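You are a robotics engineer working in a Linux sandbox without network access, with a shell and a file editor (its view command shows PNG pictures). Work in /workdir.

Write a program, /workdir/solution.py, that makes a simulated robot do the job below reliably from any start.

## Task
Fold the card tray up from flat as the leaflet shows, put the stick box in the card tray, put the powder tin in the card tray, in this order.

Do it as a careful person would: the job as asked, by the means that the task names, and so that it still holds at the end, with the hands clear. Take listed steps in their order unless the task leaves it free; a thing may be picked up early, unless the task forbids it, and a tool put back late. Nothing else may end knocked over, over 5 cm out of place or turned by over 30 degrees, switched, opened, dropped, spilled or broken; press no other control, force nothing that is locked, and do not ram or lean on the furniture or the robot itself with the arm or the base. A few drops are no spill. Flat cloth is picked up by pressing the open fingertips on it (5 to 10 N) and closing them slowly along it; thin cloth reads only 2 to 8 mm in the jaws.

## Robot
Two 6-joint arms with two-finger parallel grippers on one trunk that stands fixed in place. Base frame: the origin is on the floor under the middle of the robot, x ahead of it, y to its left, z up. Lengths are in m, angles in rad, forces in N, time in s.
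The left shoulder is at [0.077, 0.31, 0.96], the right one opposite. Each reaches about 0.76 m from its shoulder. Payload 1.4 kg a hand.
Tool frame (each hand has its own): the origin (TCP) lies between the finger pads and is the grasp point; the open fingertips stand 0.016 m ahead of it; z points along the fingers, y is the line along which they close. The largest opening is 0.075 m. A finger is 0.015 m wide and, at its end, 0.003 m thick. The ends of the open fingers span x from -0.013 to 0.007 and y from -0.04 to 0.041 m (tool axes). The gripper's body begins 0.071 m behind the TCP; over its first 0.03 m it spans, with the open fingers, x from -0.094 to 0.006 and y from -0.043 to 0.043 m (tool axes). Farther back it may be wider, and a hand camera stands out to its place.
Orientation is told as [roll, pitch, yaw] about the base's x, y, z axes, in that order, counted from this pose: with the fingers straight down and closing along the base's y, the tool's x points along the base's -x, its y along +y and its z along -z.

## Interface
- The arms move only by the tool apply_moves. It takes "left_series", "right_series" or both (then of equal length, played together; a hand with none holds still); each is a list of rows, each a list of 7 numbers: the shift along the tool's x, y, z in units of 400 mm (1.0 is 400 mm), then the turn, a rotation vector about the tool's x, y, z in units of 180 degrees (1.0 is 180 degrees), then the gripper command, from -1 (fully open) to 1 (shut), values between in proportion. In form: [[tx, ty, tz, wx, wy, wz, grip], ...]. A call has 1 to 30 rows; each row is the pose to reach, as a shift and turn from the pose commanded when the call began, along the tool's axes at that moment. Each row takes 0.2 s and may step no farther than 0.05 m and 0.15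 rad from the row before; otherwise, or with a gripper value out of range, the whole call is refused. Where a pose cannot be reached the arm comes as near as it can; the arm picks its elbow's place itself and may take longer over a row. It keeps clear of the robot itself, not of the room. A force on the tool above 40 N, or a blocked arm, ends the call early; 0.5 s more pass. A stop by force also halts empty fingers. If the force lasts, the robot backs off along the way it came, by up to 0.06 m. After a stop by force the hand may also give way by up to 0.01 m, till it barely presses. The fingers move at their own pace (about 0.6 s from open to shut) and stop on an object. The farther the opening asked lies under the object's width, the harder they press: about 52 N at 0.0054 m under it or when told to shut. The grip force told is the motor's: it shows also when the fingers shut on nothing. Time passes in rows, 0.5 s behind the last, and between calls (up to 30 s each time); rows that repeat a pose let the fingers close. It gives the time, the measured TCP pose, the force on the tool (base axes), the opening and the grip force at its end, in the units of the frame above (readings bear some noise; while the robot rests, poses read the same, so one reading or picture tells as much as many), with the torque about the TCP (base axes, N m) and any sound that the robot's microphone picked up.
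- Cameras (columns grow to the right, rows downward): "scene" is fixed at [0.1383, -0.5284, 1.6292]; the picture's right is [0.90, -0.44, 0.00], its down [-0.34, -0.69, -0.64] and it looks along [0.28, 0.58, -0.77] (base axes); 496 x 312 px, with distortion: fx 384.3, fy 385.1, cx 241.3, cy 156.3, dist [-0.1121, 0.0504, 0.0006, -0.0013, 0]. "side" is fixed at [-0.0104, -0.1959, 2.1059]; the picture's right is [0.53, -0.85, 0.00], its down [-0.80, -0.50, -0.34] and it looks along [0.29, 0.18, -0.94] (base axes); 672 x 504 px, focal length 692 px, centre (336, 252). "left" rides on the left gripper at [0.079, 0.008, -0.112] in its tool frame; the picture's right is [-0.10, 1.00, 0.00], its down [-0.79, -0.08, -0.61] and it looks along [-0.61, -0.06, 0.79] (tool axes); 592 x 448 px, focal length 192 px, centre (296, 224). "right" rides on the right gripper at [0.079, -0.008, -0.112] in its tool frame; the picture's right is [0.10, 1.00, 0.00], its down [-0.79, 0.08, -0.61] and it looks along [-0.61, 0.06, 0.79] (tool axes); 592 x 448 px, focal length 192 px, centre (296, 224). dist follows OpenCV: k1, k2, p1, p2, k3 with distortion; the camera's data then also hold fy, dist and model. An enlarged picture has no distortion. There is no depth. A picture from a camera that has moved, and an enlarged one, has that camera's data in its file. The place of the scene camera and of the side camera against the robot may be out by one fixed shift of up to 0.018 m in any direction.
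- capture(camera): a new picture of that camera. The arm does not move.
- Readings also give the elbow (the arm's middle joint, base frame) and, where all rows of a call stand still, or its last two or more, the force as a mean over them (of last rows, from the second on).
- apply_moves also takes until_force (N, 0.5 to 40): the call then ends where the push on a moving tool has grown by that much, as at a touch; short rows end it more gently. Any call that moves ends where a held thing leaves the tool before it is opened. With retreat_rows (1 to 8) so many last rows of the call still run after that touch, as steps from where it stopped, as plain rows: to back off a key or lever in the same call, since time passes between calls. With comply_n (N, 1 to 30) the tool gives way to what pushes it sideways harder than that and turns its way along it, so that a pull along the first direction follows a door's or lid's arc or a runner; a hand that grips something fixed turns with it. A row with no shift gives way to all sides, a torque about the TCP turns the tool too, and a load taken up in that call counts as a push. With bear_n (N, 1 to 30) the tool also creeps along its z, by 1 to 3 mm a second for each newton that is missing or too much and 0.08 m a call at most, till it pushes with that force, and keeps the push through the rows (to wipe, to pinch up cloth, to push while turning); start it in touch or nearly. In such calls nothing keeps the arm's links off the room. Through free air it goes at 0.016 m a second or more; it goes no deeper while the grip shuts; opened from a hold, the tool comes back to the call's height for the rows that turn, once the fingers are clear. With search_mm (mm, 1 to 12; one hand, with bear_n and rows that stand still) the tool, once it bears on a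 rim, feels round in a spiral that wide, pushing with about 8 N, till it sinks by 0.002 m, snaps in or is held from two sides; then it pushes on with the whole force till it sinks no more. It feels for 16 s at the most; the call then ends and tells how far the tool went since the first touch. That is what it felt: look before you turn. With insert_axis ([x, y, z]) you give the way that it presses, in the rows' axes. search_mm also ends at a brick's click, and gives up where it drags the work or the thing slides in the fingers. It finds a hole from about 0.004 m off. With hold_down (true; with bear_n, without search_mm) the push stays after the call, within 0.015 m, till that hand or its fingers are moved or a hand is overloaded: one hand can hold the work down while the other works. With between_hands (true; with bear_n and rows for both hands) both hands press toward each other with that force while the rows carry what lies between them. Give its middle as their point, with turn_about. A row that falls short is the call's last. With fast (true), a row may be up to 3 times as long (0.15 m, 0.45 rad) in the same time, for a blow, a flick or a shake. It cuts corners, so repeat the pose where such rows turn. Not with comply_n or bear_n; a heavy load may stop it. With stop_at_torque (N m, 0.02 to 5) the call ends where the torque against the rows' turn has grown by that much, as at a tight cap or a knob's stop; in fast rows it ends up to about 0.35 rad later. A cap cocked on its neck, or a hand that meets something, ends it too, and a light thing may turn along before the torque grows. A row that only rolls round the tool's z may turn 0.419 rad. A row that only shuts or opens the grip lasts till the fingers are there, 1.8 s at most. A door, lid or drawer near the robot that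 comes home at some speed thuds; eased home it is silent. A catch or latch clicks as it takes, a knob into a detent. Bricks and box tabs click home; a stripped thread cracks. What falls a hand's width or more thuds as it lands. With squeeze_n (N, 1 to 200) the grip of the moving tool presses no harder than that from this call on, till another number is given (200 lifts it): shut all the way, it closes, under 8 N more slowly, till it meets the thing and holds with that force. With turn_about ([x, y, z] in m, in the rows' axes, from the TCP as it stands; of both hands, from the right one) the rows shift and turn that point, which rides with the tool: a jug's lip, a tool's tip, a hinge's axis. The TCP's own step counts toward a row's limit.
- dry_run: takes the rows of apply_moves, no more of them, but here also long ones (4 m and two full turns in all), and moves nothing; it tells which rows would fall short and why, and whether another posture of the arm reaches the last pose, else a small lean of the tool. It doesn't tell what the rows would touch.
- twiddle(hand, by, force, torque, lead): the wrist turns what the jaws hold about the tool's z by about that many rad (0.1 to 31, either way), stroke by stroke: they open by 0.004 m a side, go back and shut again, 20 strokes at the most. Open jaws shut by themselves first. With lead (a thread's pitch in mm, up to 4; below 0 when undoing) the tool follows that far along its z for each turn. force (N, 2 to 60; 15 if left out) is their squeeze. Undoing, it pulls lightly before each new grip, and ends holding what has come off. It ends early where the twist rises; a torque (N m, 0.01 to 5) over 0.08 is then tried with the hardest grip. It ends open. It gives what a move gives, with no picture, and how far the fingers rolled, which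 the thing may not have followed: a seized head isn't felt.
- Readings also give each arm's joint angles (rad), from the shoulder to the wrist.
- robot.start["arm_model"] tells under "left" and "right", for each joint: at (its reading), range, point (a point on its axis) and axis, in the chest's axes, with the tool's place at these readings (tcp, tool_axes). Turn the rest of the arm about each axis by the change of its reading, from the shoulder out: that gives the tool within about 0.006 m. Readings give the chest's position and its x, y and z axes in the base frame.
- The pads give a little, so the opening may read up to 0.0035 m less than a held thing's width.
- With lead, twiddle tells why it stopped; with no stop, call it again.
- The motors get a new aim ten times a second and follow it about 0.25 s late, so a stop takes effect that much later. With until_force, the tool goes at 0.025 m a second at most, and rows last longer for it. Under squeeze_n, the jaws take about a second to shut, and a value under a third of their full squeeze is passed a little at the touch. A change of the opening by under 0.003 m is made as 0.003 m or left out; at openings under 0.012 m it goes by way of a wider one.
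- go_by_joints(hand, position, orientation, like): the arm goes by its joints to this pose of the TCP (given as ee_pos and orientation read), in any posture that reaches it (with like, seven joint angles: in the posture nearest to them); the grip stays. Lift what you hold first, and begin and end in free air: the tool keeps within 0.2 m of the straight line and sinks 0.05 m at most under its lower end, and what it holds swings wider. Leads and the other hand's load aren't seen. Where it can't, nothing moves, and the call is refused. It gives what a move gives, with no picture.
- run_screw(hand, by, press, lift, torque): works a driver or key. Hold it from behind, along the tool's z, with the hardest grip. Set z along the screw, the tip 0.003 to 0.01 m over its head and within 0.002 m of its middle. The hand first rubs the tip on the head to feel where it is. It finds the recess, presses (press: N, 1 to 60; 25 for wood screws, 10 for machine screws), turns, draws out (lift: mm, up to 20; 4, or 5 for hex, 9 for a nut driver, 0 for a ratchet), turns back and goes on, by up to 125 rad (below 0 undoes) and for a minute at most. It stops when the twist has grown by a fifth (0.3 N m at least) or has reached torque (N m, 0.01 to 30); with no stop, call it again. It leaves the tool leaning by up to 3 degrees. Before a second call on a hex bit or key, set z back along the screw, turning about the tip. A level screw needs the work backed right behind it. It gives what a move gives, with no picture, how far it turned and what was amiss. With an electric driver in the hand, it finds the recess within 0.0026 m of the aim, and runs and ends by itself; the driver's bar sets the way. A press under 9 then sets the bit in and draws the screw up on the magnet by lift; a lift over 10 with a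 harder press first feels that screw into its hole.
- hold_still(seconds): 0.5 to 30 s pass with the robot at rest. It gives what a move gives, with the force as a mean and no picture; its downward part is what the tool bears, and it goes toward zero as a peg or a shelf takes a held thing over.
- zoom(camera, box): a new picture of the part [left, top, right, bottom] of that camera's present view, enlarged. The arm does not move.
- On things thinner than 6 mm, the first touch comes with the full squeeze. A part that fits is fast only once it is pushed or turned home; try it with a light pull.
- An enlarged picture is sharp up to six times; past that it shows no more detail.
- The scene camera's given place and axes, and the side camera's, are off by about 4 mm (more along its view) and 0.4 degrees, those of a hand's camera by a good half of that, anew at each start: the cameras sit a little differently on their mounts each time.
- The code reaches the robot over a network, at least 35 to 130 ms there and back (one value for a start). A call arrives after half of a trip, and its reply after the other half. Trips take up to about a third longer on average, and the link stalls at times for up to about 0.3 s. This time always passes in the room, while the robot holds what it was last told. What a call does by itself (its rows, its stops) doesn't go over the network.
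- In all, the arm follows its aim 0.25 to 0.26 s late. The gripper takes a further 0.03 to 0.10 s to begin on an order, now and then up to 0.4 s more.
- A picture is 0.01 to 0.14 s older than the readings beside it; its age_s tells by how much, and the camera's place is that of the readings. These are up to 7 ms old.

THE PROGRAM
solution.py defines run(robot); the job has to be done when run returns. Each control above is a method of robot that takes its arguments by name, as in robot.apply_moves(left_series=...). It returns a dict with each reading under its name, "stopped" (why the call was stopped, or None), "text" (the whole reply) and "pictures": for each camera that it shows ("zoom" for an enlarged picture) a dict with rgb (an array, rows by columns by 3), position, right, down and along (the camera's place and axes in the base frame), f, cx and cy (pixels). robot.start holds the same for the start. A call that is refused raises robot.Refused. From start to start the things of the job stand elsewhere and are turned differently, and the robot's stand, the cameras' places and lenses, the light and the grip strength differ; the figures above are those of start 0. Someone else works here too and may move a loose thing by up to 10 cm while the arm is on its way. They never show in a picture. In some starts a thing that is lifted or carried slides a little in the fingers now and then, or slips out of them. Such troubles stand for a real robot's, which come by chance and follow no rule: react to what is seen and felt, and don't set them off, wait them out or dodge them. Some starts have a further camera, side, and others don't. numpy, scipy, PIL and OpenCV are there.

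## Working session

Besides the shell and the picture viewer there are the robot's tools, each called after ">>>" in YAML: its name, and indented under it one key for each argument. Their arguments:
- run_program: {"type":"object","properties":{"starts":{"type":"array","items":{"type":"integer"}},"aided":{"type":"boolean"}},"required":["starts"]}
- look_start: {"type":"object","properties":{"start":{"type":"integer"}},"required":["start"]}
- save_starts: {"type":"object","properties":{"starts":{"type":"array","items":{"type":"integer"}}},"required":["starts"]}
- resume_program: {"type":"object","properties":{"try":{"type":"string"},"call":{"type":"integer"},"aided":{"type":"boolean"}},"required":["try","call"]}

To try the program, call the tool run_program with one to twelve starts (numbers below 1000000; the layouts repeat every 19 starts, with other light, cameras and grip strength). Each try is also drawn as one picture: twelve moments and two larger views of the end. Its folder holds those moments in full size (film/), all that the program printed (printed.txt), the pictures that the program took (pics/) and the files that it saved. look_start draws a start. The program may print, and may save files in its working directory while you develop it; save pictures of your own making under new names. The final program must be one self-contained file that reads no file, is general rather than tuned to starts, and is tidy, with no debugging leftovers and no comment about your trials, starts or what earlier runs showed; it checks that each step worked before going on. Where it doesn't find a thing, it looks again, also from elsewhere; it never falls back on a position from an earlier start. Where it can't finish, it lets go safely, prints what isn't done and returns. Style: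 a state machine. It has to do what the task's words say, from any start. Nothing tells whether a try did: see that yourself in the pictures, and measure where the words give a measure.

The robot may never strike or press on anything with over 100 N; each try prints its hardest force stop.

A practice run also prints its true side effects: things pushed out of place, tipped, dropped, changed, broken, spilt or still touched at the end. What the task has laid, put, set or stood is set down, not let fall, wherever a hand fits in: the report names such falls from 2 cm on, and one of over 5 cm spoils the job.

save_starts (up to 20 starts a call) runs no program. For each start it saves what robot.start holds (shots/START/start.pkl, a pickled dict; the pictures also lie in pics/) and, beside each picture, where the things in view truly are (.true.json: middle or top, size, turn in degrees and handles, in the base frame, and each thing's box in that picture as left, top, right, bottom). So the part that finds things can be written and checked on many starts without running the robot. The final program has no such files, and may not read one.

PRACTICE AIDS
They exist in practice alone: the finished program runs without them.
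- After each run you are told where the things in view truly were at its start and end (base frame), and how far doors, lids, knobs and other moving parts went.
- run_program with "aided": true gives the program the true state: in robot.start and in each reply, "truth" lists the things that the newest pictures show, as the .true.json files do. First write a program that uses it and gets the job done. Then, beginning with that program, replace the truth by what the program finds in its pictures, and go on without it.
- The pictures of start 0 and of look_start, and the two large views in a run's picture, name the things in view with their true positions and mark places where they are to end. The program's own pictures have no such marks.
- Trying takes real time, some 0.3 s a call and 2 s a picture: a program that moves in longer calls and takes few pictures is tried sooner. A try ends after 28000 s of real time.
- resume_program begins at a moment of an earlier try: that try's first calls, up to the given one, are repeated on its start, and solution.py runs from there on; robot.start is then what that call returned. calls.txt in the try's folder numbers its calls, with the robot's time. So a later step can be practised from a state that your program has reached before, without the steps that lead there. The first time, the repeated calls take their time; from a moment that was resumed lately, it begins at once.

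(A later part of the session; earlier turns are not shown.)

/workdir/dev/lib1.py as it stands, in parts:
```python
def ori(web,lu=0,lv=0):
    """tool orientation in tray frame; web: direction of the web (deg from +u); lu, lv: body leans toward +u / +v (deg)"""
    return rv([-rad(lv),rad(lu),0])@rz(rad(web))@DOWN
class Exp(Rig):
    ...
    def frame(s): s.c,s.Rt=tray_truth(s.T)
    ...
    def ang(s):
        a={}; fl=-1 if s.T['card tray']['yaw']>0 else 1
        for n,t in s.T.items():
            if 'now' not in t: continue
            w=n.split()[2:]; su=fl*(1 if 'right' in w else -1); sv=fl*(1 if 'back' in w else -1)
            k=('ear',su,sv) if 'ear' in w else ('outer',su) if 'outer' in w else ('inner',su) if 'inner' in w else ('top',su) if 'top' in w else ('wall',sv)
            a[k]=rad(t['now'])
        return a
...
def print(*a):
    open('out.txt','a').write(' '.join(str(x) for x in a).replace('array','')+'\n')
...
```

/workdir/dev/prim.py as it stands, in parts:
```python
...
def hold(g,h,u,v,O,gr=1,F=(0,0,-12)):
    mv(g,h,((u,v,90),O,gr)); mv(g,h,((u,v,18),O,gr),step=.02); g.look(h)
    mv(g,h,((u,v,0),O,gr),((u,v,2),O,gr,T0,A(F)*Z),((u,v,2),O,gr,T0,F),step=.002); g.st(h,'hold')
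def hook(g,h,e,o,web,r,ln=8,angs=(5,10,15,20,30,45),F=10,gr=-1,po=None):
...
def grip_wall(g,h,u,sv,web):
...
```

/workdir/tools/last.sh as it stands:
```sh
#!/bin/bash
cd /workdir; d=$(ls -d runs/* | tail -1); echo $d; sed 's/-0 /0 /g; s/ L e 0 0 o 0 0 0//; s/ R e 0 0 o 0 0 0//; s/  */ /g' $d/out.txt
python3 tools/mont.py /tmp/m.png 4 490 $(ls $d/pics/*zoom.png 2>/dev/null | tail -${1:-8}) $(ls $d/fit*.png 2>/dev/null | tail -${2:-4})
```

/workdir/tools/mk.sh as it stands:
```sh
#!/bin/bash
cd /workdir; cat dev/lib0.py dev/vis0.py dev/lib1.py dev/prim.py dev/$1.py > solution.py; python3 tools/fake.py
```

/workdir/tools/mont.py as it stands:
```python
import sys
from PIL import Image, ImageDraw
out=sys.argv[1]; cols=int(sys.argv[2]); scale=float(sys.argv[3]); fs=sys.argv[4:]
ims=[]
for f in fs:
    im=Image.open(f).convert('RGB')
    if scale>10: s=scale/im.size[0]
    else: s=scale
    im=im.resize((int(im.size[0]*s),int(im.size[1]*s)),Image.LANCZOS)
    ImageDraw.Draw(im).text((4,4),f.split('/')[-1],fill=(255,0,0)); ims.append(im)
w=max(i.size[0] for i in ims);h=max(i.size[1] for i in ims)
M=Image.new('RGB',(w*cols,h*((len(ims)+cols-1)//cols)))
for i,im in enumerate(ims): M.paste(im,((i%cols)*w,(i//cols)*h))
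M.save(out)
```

>>> run_program:
  starts: [16]
  aided: true

```text
start 16: the program ran to its end; ended at 117 s after 77 calls; force stops 0; side effects: card tray is still touched; picture: runs/023_start16/film.png
truly, at the start (base frame, m): card tray middle [0.376, 0.059, 0.743], turned -70.0 degrees; stick box middle [0.294, 0.352, 0.753], turned 146.0 degrees; card tray inside top [0.379, 0.06, 0.745], turned -70.0 degrees; powder tin middle [0.504, -0.207, 0.764], turned -92.0 degrees; card tray left outer wall middle [0.329, 0.189, 0.743], turned to 0.0 degrees (shut 90.0, open 0.0); card tray left wall top middle [0.319, 0.219, 0.743], turned to 0.0 degrees (shut 90.0, open 0.0); card tray left inner wall middle [0.308, 0.249, 0.743], turned to 0.0 degrees (shut 90.0, open 0.0); card tray left back ear middle [0.419, 0.217, 0.743], turned to 0.0 degrees (shut 90.0, open 0.0); card tray left front ear middle [0.242, 0.154, 0.743], turned to 0.0 degrees (shut 90.0, open 0.0); card tray back wall middle [0.466, 0.091, 0.743], turned to 0.0 degrees (shut 90.0, open 0.0); card tray front wall middle [0.285, 0.027, 0.743], turned to 0.0 degrees (shut 90.0, open 0.0); leaflet middle [0.62, 0.127, 0.874], turned -80.0 degrees; card tray right outer wall middle [0.422, -0.071, 0.743], turned to 0.0 degrees (shut 90.0, open 0.0); card tray right back ear middle [0.51, -0.036, 0.743], turned to 0.0 degrees (shut 90.0, open 0.0); card tray right front ear middle [0.332, -0.1, 0.743], turned to 0.0 degrees (shut 90.0, open 0.0); card tray right wall top middle [0.433, -0.101, 0.743], turned to 0.0 degrees (shut 90.0, open 0.0)
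truly, at the end (base frame, m): card tray middle [0.35, 0.049, 0.743], turned -72.0 degrees; stick box middle [0.294, 0.352, 0.753], turned 146.0 degrees; card tray inside top [0.354, 0.051, 0.745], turned -72.0 degrees; powder tin middle [0.504, -0.207, 0.764], turned -92.0 degrees; card tray left inner wall middle [0.287, 0.241, 0.744], turned to -0.0 degrees (shut 90.0, open 0.0); card tray left wall top middle [0.297, 0.211, 0.744], turned to -0.1 degrees (shut 90.0, open 0.0); card tray front wall middle [0.259, 0.019, 0.743], turned to 0.1 degrees (shut 90.0, open 0.0); card tray back wall middle [0.441, 0.079, 0.744], turned to 0.5 degrees (shut 90.0, open 0.0); card tray left outer wall middle [0.307, 0.18, 0.743], turned to 0.2 degrees (shut 90.0, open 0.0); card tray right outer wall middle [0.394, -0.081, 0.743], turned to 0.2 degrees (shut 90.0, open 0.0); card tray left front ear middle [0.218, 0.147, 0.743], turned to 0.1 degrees (shut 90.0, open 0.0); card tray right front ear middle [0.303, -0.108, 0.743], turned to 0.0 degrees (shut 90.0, open 0.0); card tray left back ear middle [0.397, 0.207, 0.744], turned to -0.0 degrees (shut 90.0, open 0.0); card tray right wall top middle [0.404, -0.112, 0.744], turned to -0.0 degrees (shut 90.0, open 0.0); card tray right back ear middle [0.482, -0.049, 0.744], turned to -0.0 degrees (shut 90.0, open 0.0); card tray right inner wall middle [0.414, -0.142, 0.744], turned to -0.0 degrees (shut 90.0, open 0.0)
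truly, parts that move: card tray left outer wall turns from 90 (shut) to 0 (open) degrees: 0 at the start, 0 to 3.4 on the way, 0.2 at the end; card tray left wall top turns from 90 (shut) to 0 (open) degrees: 0 at the start, -0.1 to 5.1 on the way, -0.1 at the end; card tray left inner wall turns from 90 (shut) to 0 (open) degrees: 0 at the start, 0 to 4.7 on the way, -0 at the end; card tray left back ear turns from 90 (shut) to 0 (open) degrees: 0 at the start, -0.1 to 0 on the way, -0 at the end; card tray left front ear turns from 90 (shut) to 0 (open) degrees: 0 at the start, 0 to 0.1 on the way, 0.1 at the end; card tray back wall turns from 90 (shut) to 0 (open) degrees: 0 at the start, 0 to 4.2 on the way, 0.5 at the end; card tray front wall turns from 90 (shut) to 0 (open) degrees: 0 at the start, 0 to 9.3 on the way, 0.1 at the end; card tray right outer wall turns from 90 (shut) to 0 (open) degrees: 0 at the start, 0 to 1.3 on the way, 0.2 at the end
```

```bash
cd /workdir && tools/last.sh 2 2
```

```text
runs/023_start16
2 look c l 181 0.13 pt [-131. -31.8 53.3] err [ 0.8 -3.3 1.5] [-0.7 -1.4 0.1]
3 look c r 206 0.16 pt [137.4 -33.1 54.4] err [ 0.3 -6. 2.8] [ 1.7 0.7 -0.6]
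4 l cmd [-135 -30 11] is [-136 -31 10] F [0 0 2] w 0.0 41N | W 0 0 | [0 0 0] 0.0 t0
4 r cmd [135 -30 11] is [135 -30 10] F [1 1 4] w 0.0 35N | W 0 0 | [0 0 0] 0.0 t0
5 l cmd [-135 -30 3] is [-136 -32 4] F [ 1 -2 15] w 0.0 42N | W 0 0 | [0 0 0] 0.0 t0
5 r cmd [135 -30 3] is [134 -31 6] F [-1 3 11] w 0.0 35N | W 0 0 | [0 0 0] 0.0 t0
6 l cmd [-118 -24 3] is [-134 -33 5] F [-5 -1 10] w 0.0 42N | W 0 0 | [ 0 -2 0] -0.8 t0
6 r cmd [143 -93 3] is [135 -49 7] F [0 7 5] w 0.0 35N | W 0 0 | [ 0 -2 0] -0.8 t0
7 l cmd [-102 -16 3] is [-127 -32 5] F [-5 -2 11] w 0.0 41N | W 0 0 | [ 8 -13 0] -6.0 t0
7 r cmd [ 152 -137 3] is [140 -90 7] F [-1 6 5] w 0.0 36N | W 0 0 | [ 8 -13 0] -6.0 t0
9 l cmd [-142 -40 95] is [-145 -39 95] F [ 0 -1 -3] w 0.0 41N | W 0 0 | [-16 12 0] 8.6 t0
14 hold r cmd [-40 -90 2] is [-36 -90 6] F [ 1 -4 18] w 0.0 35N | W 0 0 | [0 0 0] 0.0 t0
-- 8 8
19 ('push', ([-0.7, 8.6])) l cmd [-60 121 0] is [-59 118 1] F [ 2 12 4] w 74.9 1N | W 0 0 | [0 0 0] 0.0 t0
20 [-0.6 8.3] l cmd [-59 118 6] is [-59 119 6] F [ 3 12 -2] w 74.9 1N | W 1 0 | [0 0 1] 0.1 t1
21 [-0.6 8.1] l cmd [-59 117 12] is [-59 118 10] F [-1 9 -2] w 74.9 1N | W 2 0 | [0 0 3] 0.0 t2
22 [-0.6 8. ] l cmd [-59 116 17] is [-59 118 13] F [ 1 12 -1] w 74.9 2N | W 3 0 | [ 0 -1 4] 0.0 t3
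23 [-0.6 7.9] l cmd [-59 115 21] is [-59 117 17] F [ 2 14 -2] w 74.9 1N | W 4 1 L e 0 0 o 1 0 0 | [ 0 -1 5] 0.0 t4
24 [-0.6 7.4] l cmd [-59 110 31] is [-59 117 25] F [ 1 13 -1] w 74.9 2N | W 6 2 L e 0 0 o 1 0 0 R e 0 0 o 1 0 0 | [ 0 -1 8] -0.3 t6
25 [-1. 6.1] l cmd [-59 101 43] is [-59 115 33] F [ 1 14 0] w 74.9 1N | W 9 3 L e 0 0 o 1 0 0 R e 0 0 o 1 0 0 | [ 0 -1 10] 0.0 t9
26 free l cmd [-59 128 51] is [-61 129 51] F [-6 -8 0] w 74.9 0N | W 0 1 | [0 0 0] 0.1 t0
-- 12 8
31 ('push', ([-0.7, 9.2])) l cmd [-60 121 1] is [-59 116 2] F [-2 10 3] w 74.9 1N | W 0 1 | [0 0 0] 0.0 t0
32 [-0.5 8.2] l cmd [-59 115 7] is [-59 116 7] F [ 4 18 -1] w 74.9 1N | W 1 1 | [ 0 -1 2] 0.0 t1
33 [-0.3 8.1] l cmd [-59 115 12] is [-59 115 9] F [ 0 14 -1] w 74.9 1N | W 2 1 | [ 0 -1 2] 0.0 t2
34 [-0.4 8.1] l cmd [-59 114 17] is [-59 115 11] F [ 0 16 -2] w 74.9 1N | W 3 1 | [ 0 -1 3] 0.3 t3
35 [-0.5 8. ] l cmd [-59 112 22] is [-59 114 15] F [ 0 15 -1] w 74.9 2N | W 4 1 L e 0 0 o 1 0 0 | [ 0 -1 5] 0.3 t4
36 [-0.9 7.6] l cmd [-59 108 31] is [-59 114 22] F [ 0 17 0] w 74.9 1N | W 6 1 L e 0 0 o 1 0 0 R e 0 0 o 1 0 0 | [ 0 -1 7] 0.0 t6
37 [-0.9 6.4] l cmd [-59 98 44] is [-59 113 29] F [ 1 16 0] w 74.9 2N | W 8 2 L e 0 0 o 1 0 0 R e 0 0 o 1 0 0 | [ 0 -2 9] 0.0 t8
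38 free l cmd [-59 126 52] is [-63 127 53] F [-5 -7 0] w 74.9 0N | W 0 0 | [ 0 -1 1] 0.0 t0
-- 16 8
43 ('push', ([ 0.5, 10. ])) l cmd [-60 121 0] is [-63 112 -1] F [ 0 15 4] w 74.9 2N | W 0 0 | [0 0 0] 0.5 t0
44 [ 1.9 11.2] l cmd [-63 112 5] is [-74 97 2] F [ 0 18 -2] w 74.9 1N | W 1 0 | [ -5 -13 0] 4.4 t1
45 [ 2.1 11.3] l cmd [-63 111 10] is [-76 95 4] F [-2 16 -1] w 74.9 1N | W 2 0 | [ -5 -14 1] 4.6 t2
46 [ 1.9 11.2] l cmd [-63 110 15] is [-76 95 7] F [ 0 18 -2] w 74.9 2N | W 2 0 | [ -5 -14 2] 4.6 t2
47 [ 2.1 11.3] l cmd [-63 109 19] is [-76 95 8] F [-2 15 -1] w 74.9 2N | W 3 0 | [ -5 -14 3] 4.6 t3
48 [ 1.9 11.2] l cmd [-63 104 29] is [-76 94 11] F [-3 17 -1] w 74.9 1N | W 4 0 L e 0 0 o 1 0 0 R e 0 0 o 1 0 0 | [ -5 -14 4] 4.9 t4
49 [1.5 9.4] l cmd [-63 95 41] is [-76 94 19] F [ 0 18 0] w 74.9 1N | W 6 1 L e 0 0 o 1 0 0 R e 0 0 o 1 0 0 | [ -6 -15 7] 4.9 t6
50 free l cmd [-63 122 49] is [-65 123 50] F [-8 -9 0] w 74.9 0N | W 0 1 | [ -5 -14 -1] 4.6 t0
-- 12 0
55 ('push', ([-0.5, 1.5])) l cmd [-60 121 3] is [-61 117 3] F [ 2 17 1] w 74.9 1N | W 0 2 | [0 0 0] 0.0 t0
56 [-0.2 0. ] l cmd [-61 117 8] is [-61 117 7] F [ 0 14 -2] w 74.9 2N | W 1 2 | [0 0 1] 0.0 t1
57 [-0.3 -0.1] l cmd [-61 116 13] is [-61 117 12] F [ 4 16 -2] w 74.9 1N | W 3 2 | [0 0 3] 0.0 t3
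58 [-0.2 -0. ] l cmd [-61 115 18] is [-61 116 15] F [-2 12 0] w 74.9 1N | W 4 2 L e 0 0 o 1 0 0 | [0 0 4] 0.0 t4
59 [-0.4 -0.1] l cmd [-61 113 23] is [-61 116 18] F [ 1 15 -1] w 74.9 1N | W 4 2 L e 0 0 o 1 0 0 R e 0 0 o 1 0 0 | [0 0 5] 0.3 t4
60 [-0.5 -0.4] l cmd [-61 109 32] is [-61 115 25] F [-1 14 1] w 74.9 1N | W 7 2 L e 0 0 o 1 0 0 R e 0 0 o 1 0 0 | [ 0 -1 8] 0.3 t7
61 [-0.8 -2. ] l cmd [-61 100 44] is [-61 113 36] F [ 3 18 0] w 74.9 1N | W 9 4 L e 0 0 o 2 0 0 R e 0 0 o 1 0 0 | [ 0 -1 11] 0.0 t9
62 free l cmd [-61 127 53] is [-64 129 53] F [-5 -4 1] w 74.9 0N | W 0 0 | [0 0 0] 0.0 t0
68 hold r cmd [20 0 2] is [18 -4 5] F [ 3 -4 16] w 0.0 35N | W 0 0 | [0 0 0] 0.0 t0
73 ('push', ([-12.5, -0.2])) l cmd [-226 0 2] is [-226 -1 4] F [-10 -4 0] w 74.9 1N | W 0 0 L e 0 0 o 1 0 0 | [0 0 0] 0.0 t0
74 [-12.2 -0.2] l cmd [-226 -1 12] is [-226 -1 13] F [-7 0 -4] w 74.9 1N | W 0 0 L e 0 0 o 2 2 2 | [0 0 0] 0.0 t0
75 [-12.1 -0.1] l cmd [-225 -1 19] is [-225 -1 20] F [-8 0 -3] w 74.9 2N | W 0 0 L e 0 0 o 3 5 5 | [0 0 0] 0.0 t0
76 [-18.1 -1.2] l cmd [-221 -1 33] is [-194 9 38] F [-1 2 -3] w 74.9 0N | W 0 0 | [0 0 0] 0.0 t0
77 free l cmd [-236 -1 54] is [-236 -1 55] F [1 2 0] w 74.9 0N | W 0 0 | [0 0 0] 0.0 t0
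```

```bash
cd /workdir
cat > dev/e6.py <<'E'
STATE=('023_start16',10); START=16
def exp(g):
    H=ori(165,28,-8)
    hold(g,R,-35,-38,H,F=(0,4,-15))
    for F,ln in ((9,4),(12,4),(12,-4)):
        print('--',F,ln); g.frame()
        hook(g,L,(-55,125),(0,1),0,58.7,ln=ln,F=F,angs=(10,20,30,40,50,60))
        if g.ang()[('wall',1)]>.15: break
    else:
        if type(g.r).__name__!='Fake': return
    grip_wall(g,L,-70,1,0)
E
tools/mk.sh e6 | awk '$4<-5 || $6<15'
```

```text
call 19 arm -14 trunk 111 joint 26 []
call 20 arm -14 trunk 111 joint 23 []
call 21 arm -11 trunk 111 joint 22 []
call 22 arm -13 trunk 111 joint 22 []
call 23 arm -14 trunk 111 joint 22 []
call 24 arm -18 trunk 111 joint 22 []
call 25 arm -23 trunk 111 joint 24 []
call 26 arm -17 trunk 111 joint 25 []
call 31 arm -21 trunk 111 joint 23 []
call 32 arm -20 trunk 111 joint 19 []
call 33 arm -11 trunk 111 joint 19 []
call 34 arm -15 trunk 111 joint 19 []
call 35 arm -20 trunk 111 joint 19 []
call 36 arm -24 trunk 111 joint 20 []
call 37 arm -27 trunk 111 joint 22 []
call 38 arm -22 trunk 111 joint 25 []
call 43 arm -22 trunk 111 joint 34 []
call 44 arm -19 trunk 111 joint 32 []
call 45 arm -17 trunk 111 joint 31 []
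call 46 arm -21 trunk 111 joint 30 []
call 47 arm -24 trunk 111 joint 31 []
call 48 arm -26 trunk 111 joint 31 []
call 49 arm -30 trunk 111 joint 32 []
call 50 arm -30 trunk 111 joint 35 []
calls 53
```

>>> resume_program:
  try: "023_start16"
  call: 10
  aided: true

```text
start 16: the program ran to its end; ended at 36 s after 12 calls; force stops 0; side effects: card tray is still touched; card tray back is still touched; picture: runs/024_start16/film.png
truly, at the start (base frame, m): card tray middle [0.376, 0.059, 0.743], turned -70.0 degrees; stick box middle [0.294, 0.352, 0.753], turned 146.0 degrees; card tray inside top [0.379, 0.06, 0.745], turned -70.0 degrees; powder tin middle [0.504, -0.207, 0.764], turned -92.0 degrees; card tray left outer wall middle [0.329, 0.189, 0.743], turned to 0.0 degrees (shut 90.0, open 0.0); card tray left wall top middle [0.319, 0.219, 0.743], turned to 0.0 degrees (shut 90.0, open 0.0); card tray left inner wall middle [0.308, 0.249, 0.743], turned to 0.0 degrees (shut 90.0, open 0.0); card tray left back ear middle [0.419, 0.217, 0.743], turned to 0.0 degrees (shut 90.0, open 0.0); card tray left front ear middle [0.242, 0.154, 0.743], turned to 0.0 degrees (shut 90.0, open 0.0); card tray back wall middle [0.466, 0.091, 0.743], turned to 0.0 degrees (shut 90.0, open 0.0); card tray front wall middle [0.285, 0.027, 0.743], turned to 0.0 degrees (shut 90.0, open 0.0); leaflet middle [0.62, 0.127, 0.874], turned -80.0 degrees; card tray right outer wall middle [0.422, -0.071, 0.743], turned to 0.0 degrees (shut 90.0, open 0.0); card tray right back ear middle [0.51, -0.036, 0.743], turned to 0.0 degrees (shut 90.0, open 0.0); card tray right front ear middle [0.332, -0.1, 0.743], turned to 0.0 degrees (shut 90.0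, open 0.0); card tray right wall top middle [0.433, -0.101, 0.743], turned to 0.0 degrees (shut 90.0, open 0.0)
truly, at the end (base frame, m): card tray middle [0.366, 0.048, 0.743], turned -76.0 degrees; stick box middle [0.294, 0.352, 0.753], turned 146.0 degrees; card tray inside top [0.37, 0.049, 0.745], turned -76.0 degrees; powder tin middle [0.504, -0.207, 0.764], turned -92.0 degrees; card tray back wall middle [0.458, 0.07, 0.749], turned to 11.2 degrees (shut 90.0, open 0.0); card tray front wall middle [0.273, 0.025, 0.743], turned to 0.0 degrees (shut 90.0, open 0.0); card tray left back ear middle [0.425, 0.2, 0.749], turned to 0.0 degrees (shut 90.0, open 0.0); card tray left outer wall middle [0.334, 0.181, 0.743], turned to 0.0 degrees (shut 90.0, open 0.0); card tray left front ear middle [0.243, 0.157, 0.743], turned to 0.0 degrees (shut 90.0, open 0.0); card tray left wall top middle [0.326, 0.213, 0.743], turned to 0.1 degrees (shut 90.0, open 0.0); card tray right outer wall middle [0.398, -0.086, 0.743], turned to 0.0 degrees (shut 90.0, open 0.0); card tray left inner wall middle [0.319, 0.244, 0.743], turned to -0.0 degrees (shut 90.0, open 0.0); card tray right front ear middle [0.306, -0.105, 0.743], turned to 0.0 degrees (shut 90.0, open 0.0); leaflet middle [0.62, 0.127, 0.874], turned -80.0 degrees; card tray right back ear middle [0.488, -0.061, 0.749], turned to 0.0 degrees (shut 90.0, open 0.0); card tray right wall top middle [0.405, -0.118, 0.743], turned to 0.1 degrees (shut 90.0, open 0.0)
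truly, parts that move: card tray left outer wall turns from 90 (shut) to 0 (open) degrees: 0 at the start, 0 to 0 on the way, 0 at the end; card tray left wall top turns from 90 (shut) to 0 (open) degrees: 0 at the start, 0 to 0.1 on the way, 0.1 at the end; card tray left inner wall turns from 90 (shut) to 0 (open) degrees: 0 at the start, 0 to 0 on the way, -0 at the end; card tray left back ear turns from 90 (shut) to 0 (open) degrees: 0 at the start, 0 to 0 on the way, 0 at the end; card tray left front ear turns from 90 (shut) to 0 (open) degrees: 0 at the start, 0 to 0 on the way, 0 at the end; card tray back wall turns from 90 (shut) to 0 (open) degrees: 0 at the start, 0 to 11.2 on the way, 11.2 at the end; card tray front wall turns from 90 (shut) to 0 (open) degrees: 0 at the start, 0 to 0 on the way, 0 at the end; card tray right outer wall turns from 90 (shut) to 0 (open) degrees: 0 at the start, 0 to 0 on the way, 0 at the end
```

```bash
cd /workdir && tools/last.sh 2 2
```

```text
runs/024_start16
14 hold r cmd [-35 -38 2] is [-31 -37 6] F [ 2 -6 17] w 0.0 36N | W 0 0 | [-1 0 0] -0.3 t0
-- 9 4
19 ('push', ([-0.4, 5. ])) l cmd [-55 121 0] is [-54 118 0] F [ 3 14 2] w 74.9 1N | W 0 0 | [0 0 0] 0.0 t0
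20 [-0.4 4.4] l cmd [-54 117 11] is [-54 118 5] F [ 3 16 -4] w 74.9 0N | W 0 4 | [0 0 0] 0.0 t0
21 [-0.7 4.1] l cmd [-54 114 21] is [-55 117 12] F [ 2 15 -3] w 74.9 1N | W 0 11 | [0 0 0] 0.0 t0
NOTE 22 left row 2 (row 2: the arm would meet the other arm; short by 0.003 m and 0.0 rad)
```

```bash
cd /workdir && ls dev tools runs && cat dev/lib0.py
```

```text
dev:
e1.py
e2.py
e3.py
e4.py
e5.py
e6.py
e7.py
lib0.py
lib1.py
prim.py
vis0.py

runs:
002_start1
003_start4
004_start16
005_start16
006_start16
007_start16
008_start16
009_start16
010_start16
011_start16
012_start1
013_start4
014_start4
015_start4
016_start4
017_start4
018_start16
019_start16
020_start16
021_start16
022_start16
023_start16
024_start16

tools:
fake.py
last.sh
mk.sh
mont.py
import math, pickle, os, time
import numpy as np
import cv2
from scipy.spatial.transform import Rotation as Rot

DOWN = np.diag([-1.0, 1.0, -1.0])
def rz(a): return Rot.from_rotvec([0,0,a]).as_matrix()
def rv(v): return Rot.from_rotvec(v).as_matrix()
def logr(R): return Rot.from_matrix(R).as_rotvec()
def from_rpy(o): return Rot.from_euler('xyz', o).as_matrix() @ DOWN
def to_rpy(R): return Rot.from_matrix(R @ DOWN).as_euler('xyz')
rad=math.radians
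np.set_printoptions(precision=4,suppress=True,linewidth=160)
A=np.array
def ik(h,p,R):
    w=A(p)-R@[.0445,0,.1679]-[.06,.3 if h=='left' else -.3,.96]; psi=math.atan2(w[1],w[0]); Q=rz(-psi)@R
    q5=math.asin(np.clip(Q[1,2],-1,1)); t=math.atan2(Q[0,2],Q[2,2])%(2*math.pi)
    r=math.hypot(*w[:2])-.02-.0706*math.sin(t); z=w[2]-.0706*math.cos(t); d=math.hypot(r,z)
    c=(d*d-.264**2-.2522**2)/(2*.264*.2522); e=math.acos(min(c,1))-max(0,c-1)*3
    q2=math.atan2(r,z)-math.atan2(.2522*math.sin(e),.264+.2522*math.cos(e)); q3=e+.2402
    return A([psi,q2,q3,t-q2-q3,q5,math.atan2(-Q[1,0],Q[1,1])])
def fk(h,q):
    Z=A([0,0,1.]); e=A([math.cos(q[0]),math.sin(q[0]),0]); n=np.cross(Z,e); d=lambda a:e*math.sin(a)+Z*math.cos(a)
    o=A([.06,.3 if h=='left' else -.3,.96]); a=o+.02*e; b=a+.264*d(q[1]); c=b+.2522*d(q[1]+q[2]-.2402); t=q[1]+q[2]+q[3]; w=c+.0706*d(t)
    x=d(t+math.pi/2); z=d(t)*math.cos(q[4])+n*math.sin(q[4]); R=np.stack([x,np.cross(z,x),z],1)@rz(-q[5]); p=w+R@[.0445,0,.1679]
    ax=A([Z,n,n,n,-x,-z]); return p,R,np.hstack([np.cross(ax,p-A([o,a,b,c,w,w])),ax]).T
LO=A([-2.5,-1.536,.45,-1.536,-1.536,-2.059]); HI=A([2.5,2.059,3.054,1.536,1.536,2.059])
def margin(h,p,R):
    q=ik(h,p,R); return np.minimum(q-LO,HI-q).min()
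KJ=A([80,80,80,10,10,10.]); FR=np.radians([.3,.85,.5,.6,.55,.55])
class Abort(Exception): pass
class Rig:
    def __init__(s, robot, state=None):
        s.r=robot; s.last=robot.start; s.log=[]; s.n=0
        s.cmd={}
        for h in ('left','right'):
            s.cmd[h]=(A(s.last[h+'_ee_pos']),from_rpy(s.last[h+'_orientation']),-1.0) if state is None else None
        if state is not None:
            L=pickle.load(open(f'/workdir/runs/{state[0]}/log.pkl','rb'))
            e=[e for e in L if e['n']<=state[1]][-1]
            s.cmd=dict(e['cmd']); s.n=state[1]
        s.goal={h:(*s.cmd[h],np.zeros(6)) for h in s.cmd}; s.rub={h:np.zeros(6) for h in s.cmd}
        if state is not None and 'goal' in e: s.goal=e['goal']; s.rub=e['rub']
    def call(s,name,tag='',**kw):
        s.n+=1
        r=getattr(s.r,name)(**kw)
        if 'left_ee_pos' in r: s.last=r
        s.log.append(dict(n=s.n,name=name,tag=tag,r=r,cmd=dict(s.cmd),goal=dict(s.goal),rub=dict(s.rub)))
        return r
    def save(s): pickle.dump(s.log,open('log.pkl','wb'))
    def pose(s,h): return A(s.last[h+'_ee_pos']),from_rpy(s.last[h+'_orientation'])
    def path(s,h,way,step,turn=0.1):
        p,R,g,F=s.goal[h]; out=[]
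        for w in way:
            p1=p if w[0] is None else A(w[0],float); R1=R if w[1] is None else w[1]; g1=g if w[2] is None else w[2]
            F1=w[3] if len(w)>3 else F if w[0] is None else np.zeros(6)
            d=logr(R.T@R1); n=max(1,int(math.ceil(max(np.linalg.norm(p1-p)/step,np.linalg.norm(d)/turn+np.linalg.norm((F1-F)[:3])/3))))
            for i in range(1,n+1): out.append((p+(p1-p)*i/n,R@rv(d*i/n),g1,F+(F1-F)*i/n))
            p,R,g,F=p1,R1,g1,F1
        return out
    def aim(s,h,w):
        q0=ik(h,*s.goal[h][:2]); q=ik(h,*w[:2]); s.goal[h]=w
        s.rub[h]=np.clip(s.rub[h]+(q-q0)/.004,-1,1)
        if margin(h,*w[:2])<0: return w[:3]
        p,R,_=fk(h,q+fk(h,q)[2].T@w[3]/KJ+s.rub[h]*FR); return p,R,w[2]
    def move(s,left=None,right=None,step=0.025,tag='',**kw):
        P={h:s.path(h,w,step) for h,w in (('left',left),('right',right)) if w}
        n=max(len(v) for v in P.values())
        for v in P.values(): v+= [v[-1]]*(n-len(v))
        for k in range(0,n,30):
            a={}
            for h,v in P.items():
                p,R,g=s.cmd[h]; v=[s.aim(h,w) for w in v[k:k+30]]
                b=min(v,key=lambda w:margin(h,*w[:2]))
                if margin(h,*b[:2])<0: print('UNREACH',s.n+1,h,np.degrees(ik(h,*b[:2])).round())
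                a[h+'_series']=[[*map(float,R.T@(q-p)/0.4),*map(float,logr(R.T@Q)/math.pi),float(gg)] for q,Q,gg in v]
                s.cmd[h]=v[-1]
            r=s.call('apply_moves',tag,**a,**kw)
            for key in r:
                if 'reach' in key or 'clear' in key or 'short' in key: print('NOTE',s.n,key[:5],r[key]); raise Abort()
            if r['stopped']:
                print('STOP',s.n,r['stopped']); raise Abort()
        return r
    def show(s,h,tag=''):
        p,R=s.pose(h); c=s.cmd[h]
        print(s.n,tag,h[0],'p',p,'err mm',np.round((p-c[0])*1000,1),'deg',np.round(np.degrees(logr(R@c[1].T)),1),'F',s.last[h+'_force'],'w',s.last[h+'_grip_width'])
    def cap(s,cam,tag=''): return s.call('capture',tag,camera=cam)
    def zoom(s,cam,box,tag=''): return s.call('zoom',tag,camera=cam,box=[int(b) for b in box])
def truth(r): return {t['name']:t for t in r.get('truth',[])}
def angles(r):
    T=truth(r); o=[]
    for n in sorted(T):
        if 'now' in T[n]: o.append(''.join(w[0] for w in n.split()[2:])+'=%.0f'%T[n]['now'])
    t=T.get('card tray')
    return ' '.join(o)+(' | %s yaw %s tilt %s'%(t['centre'],t['yaw'],t['tilt']) if t else '')
```

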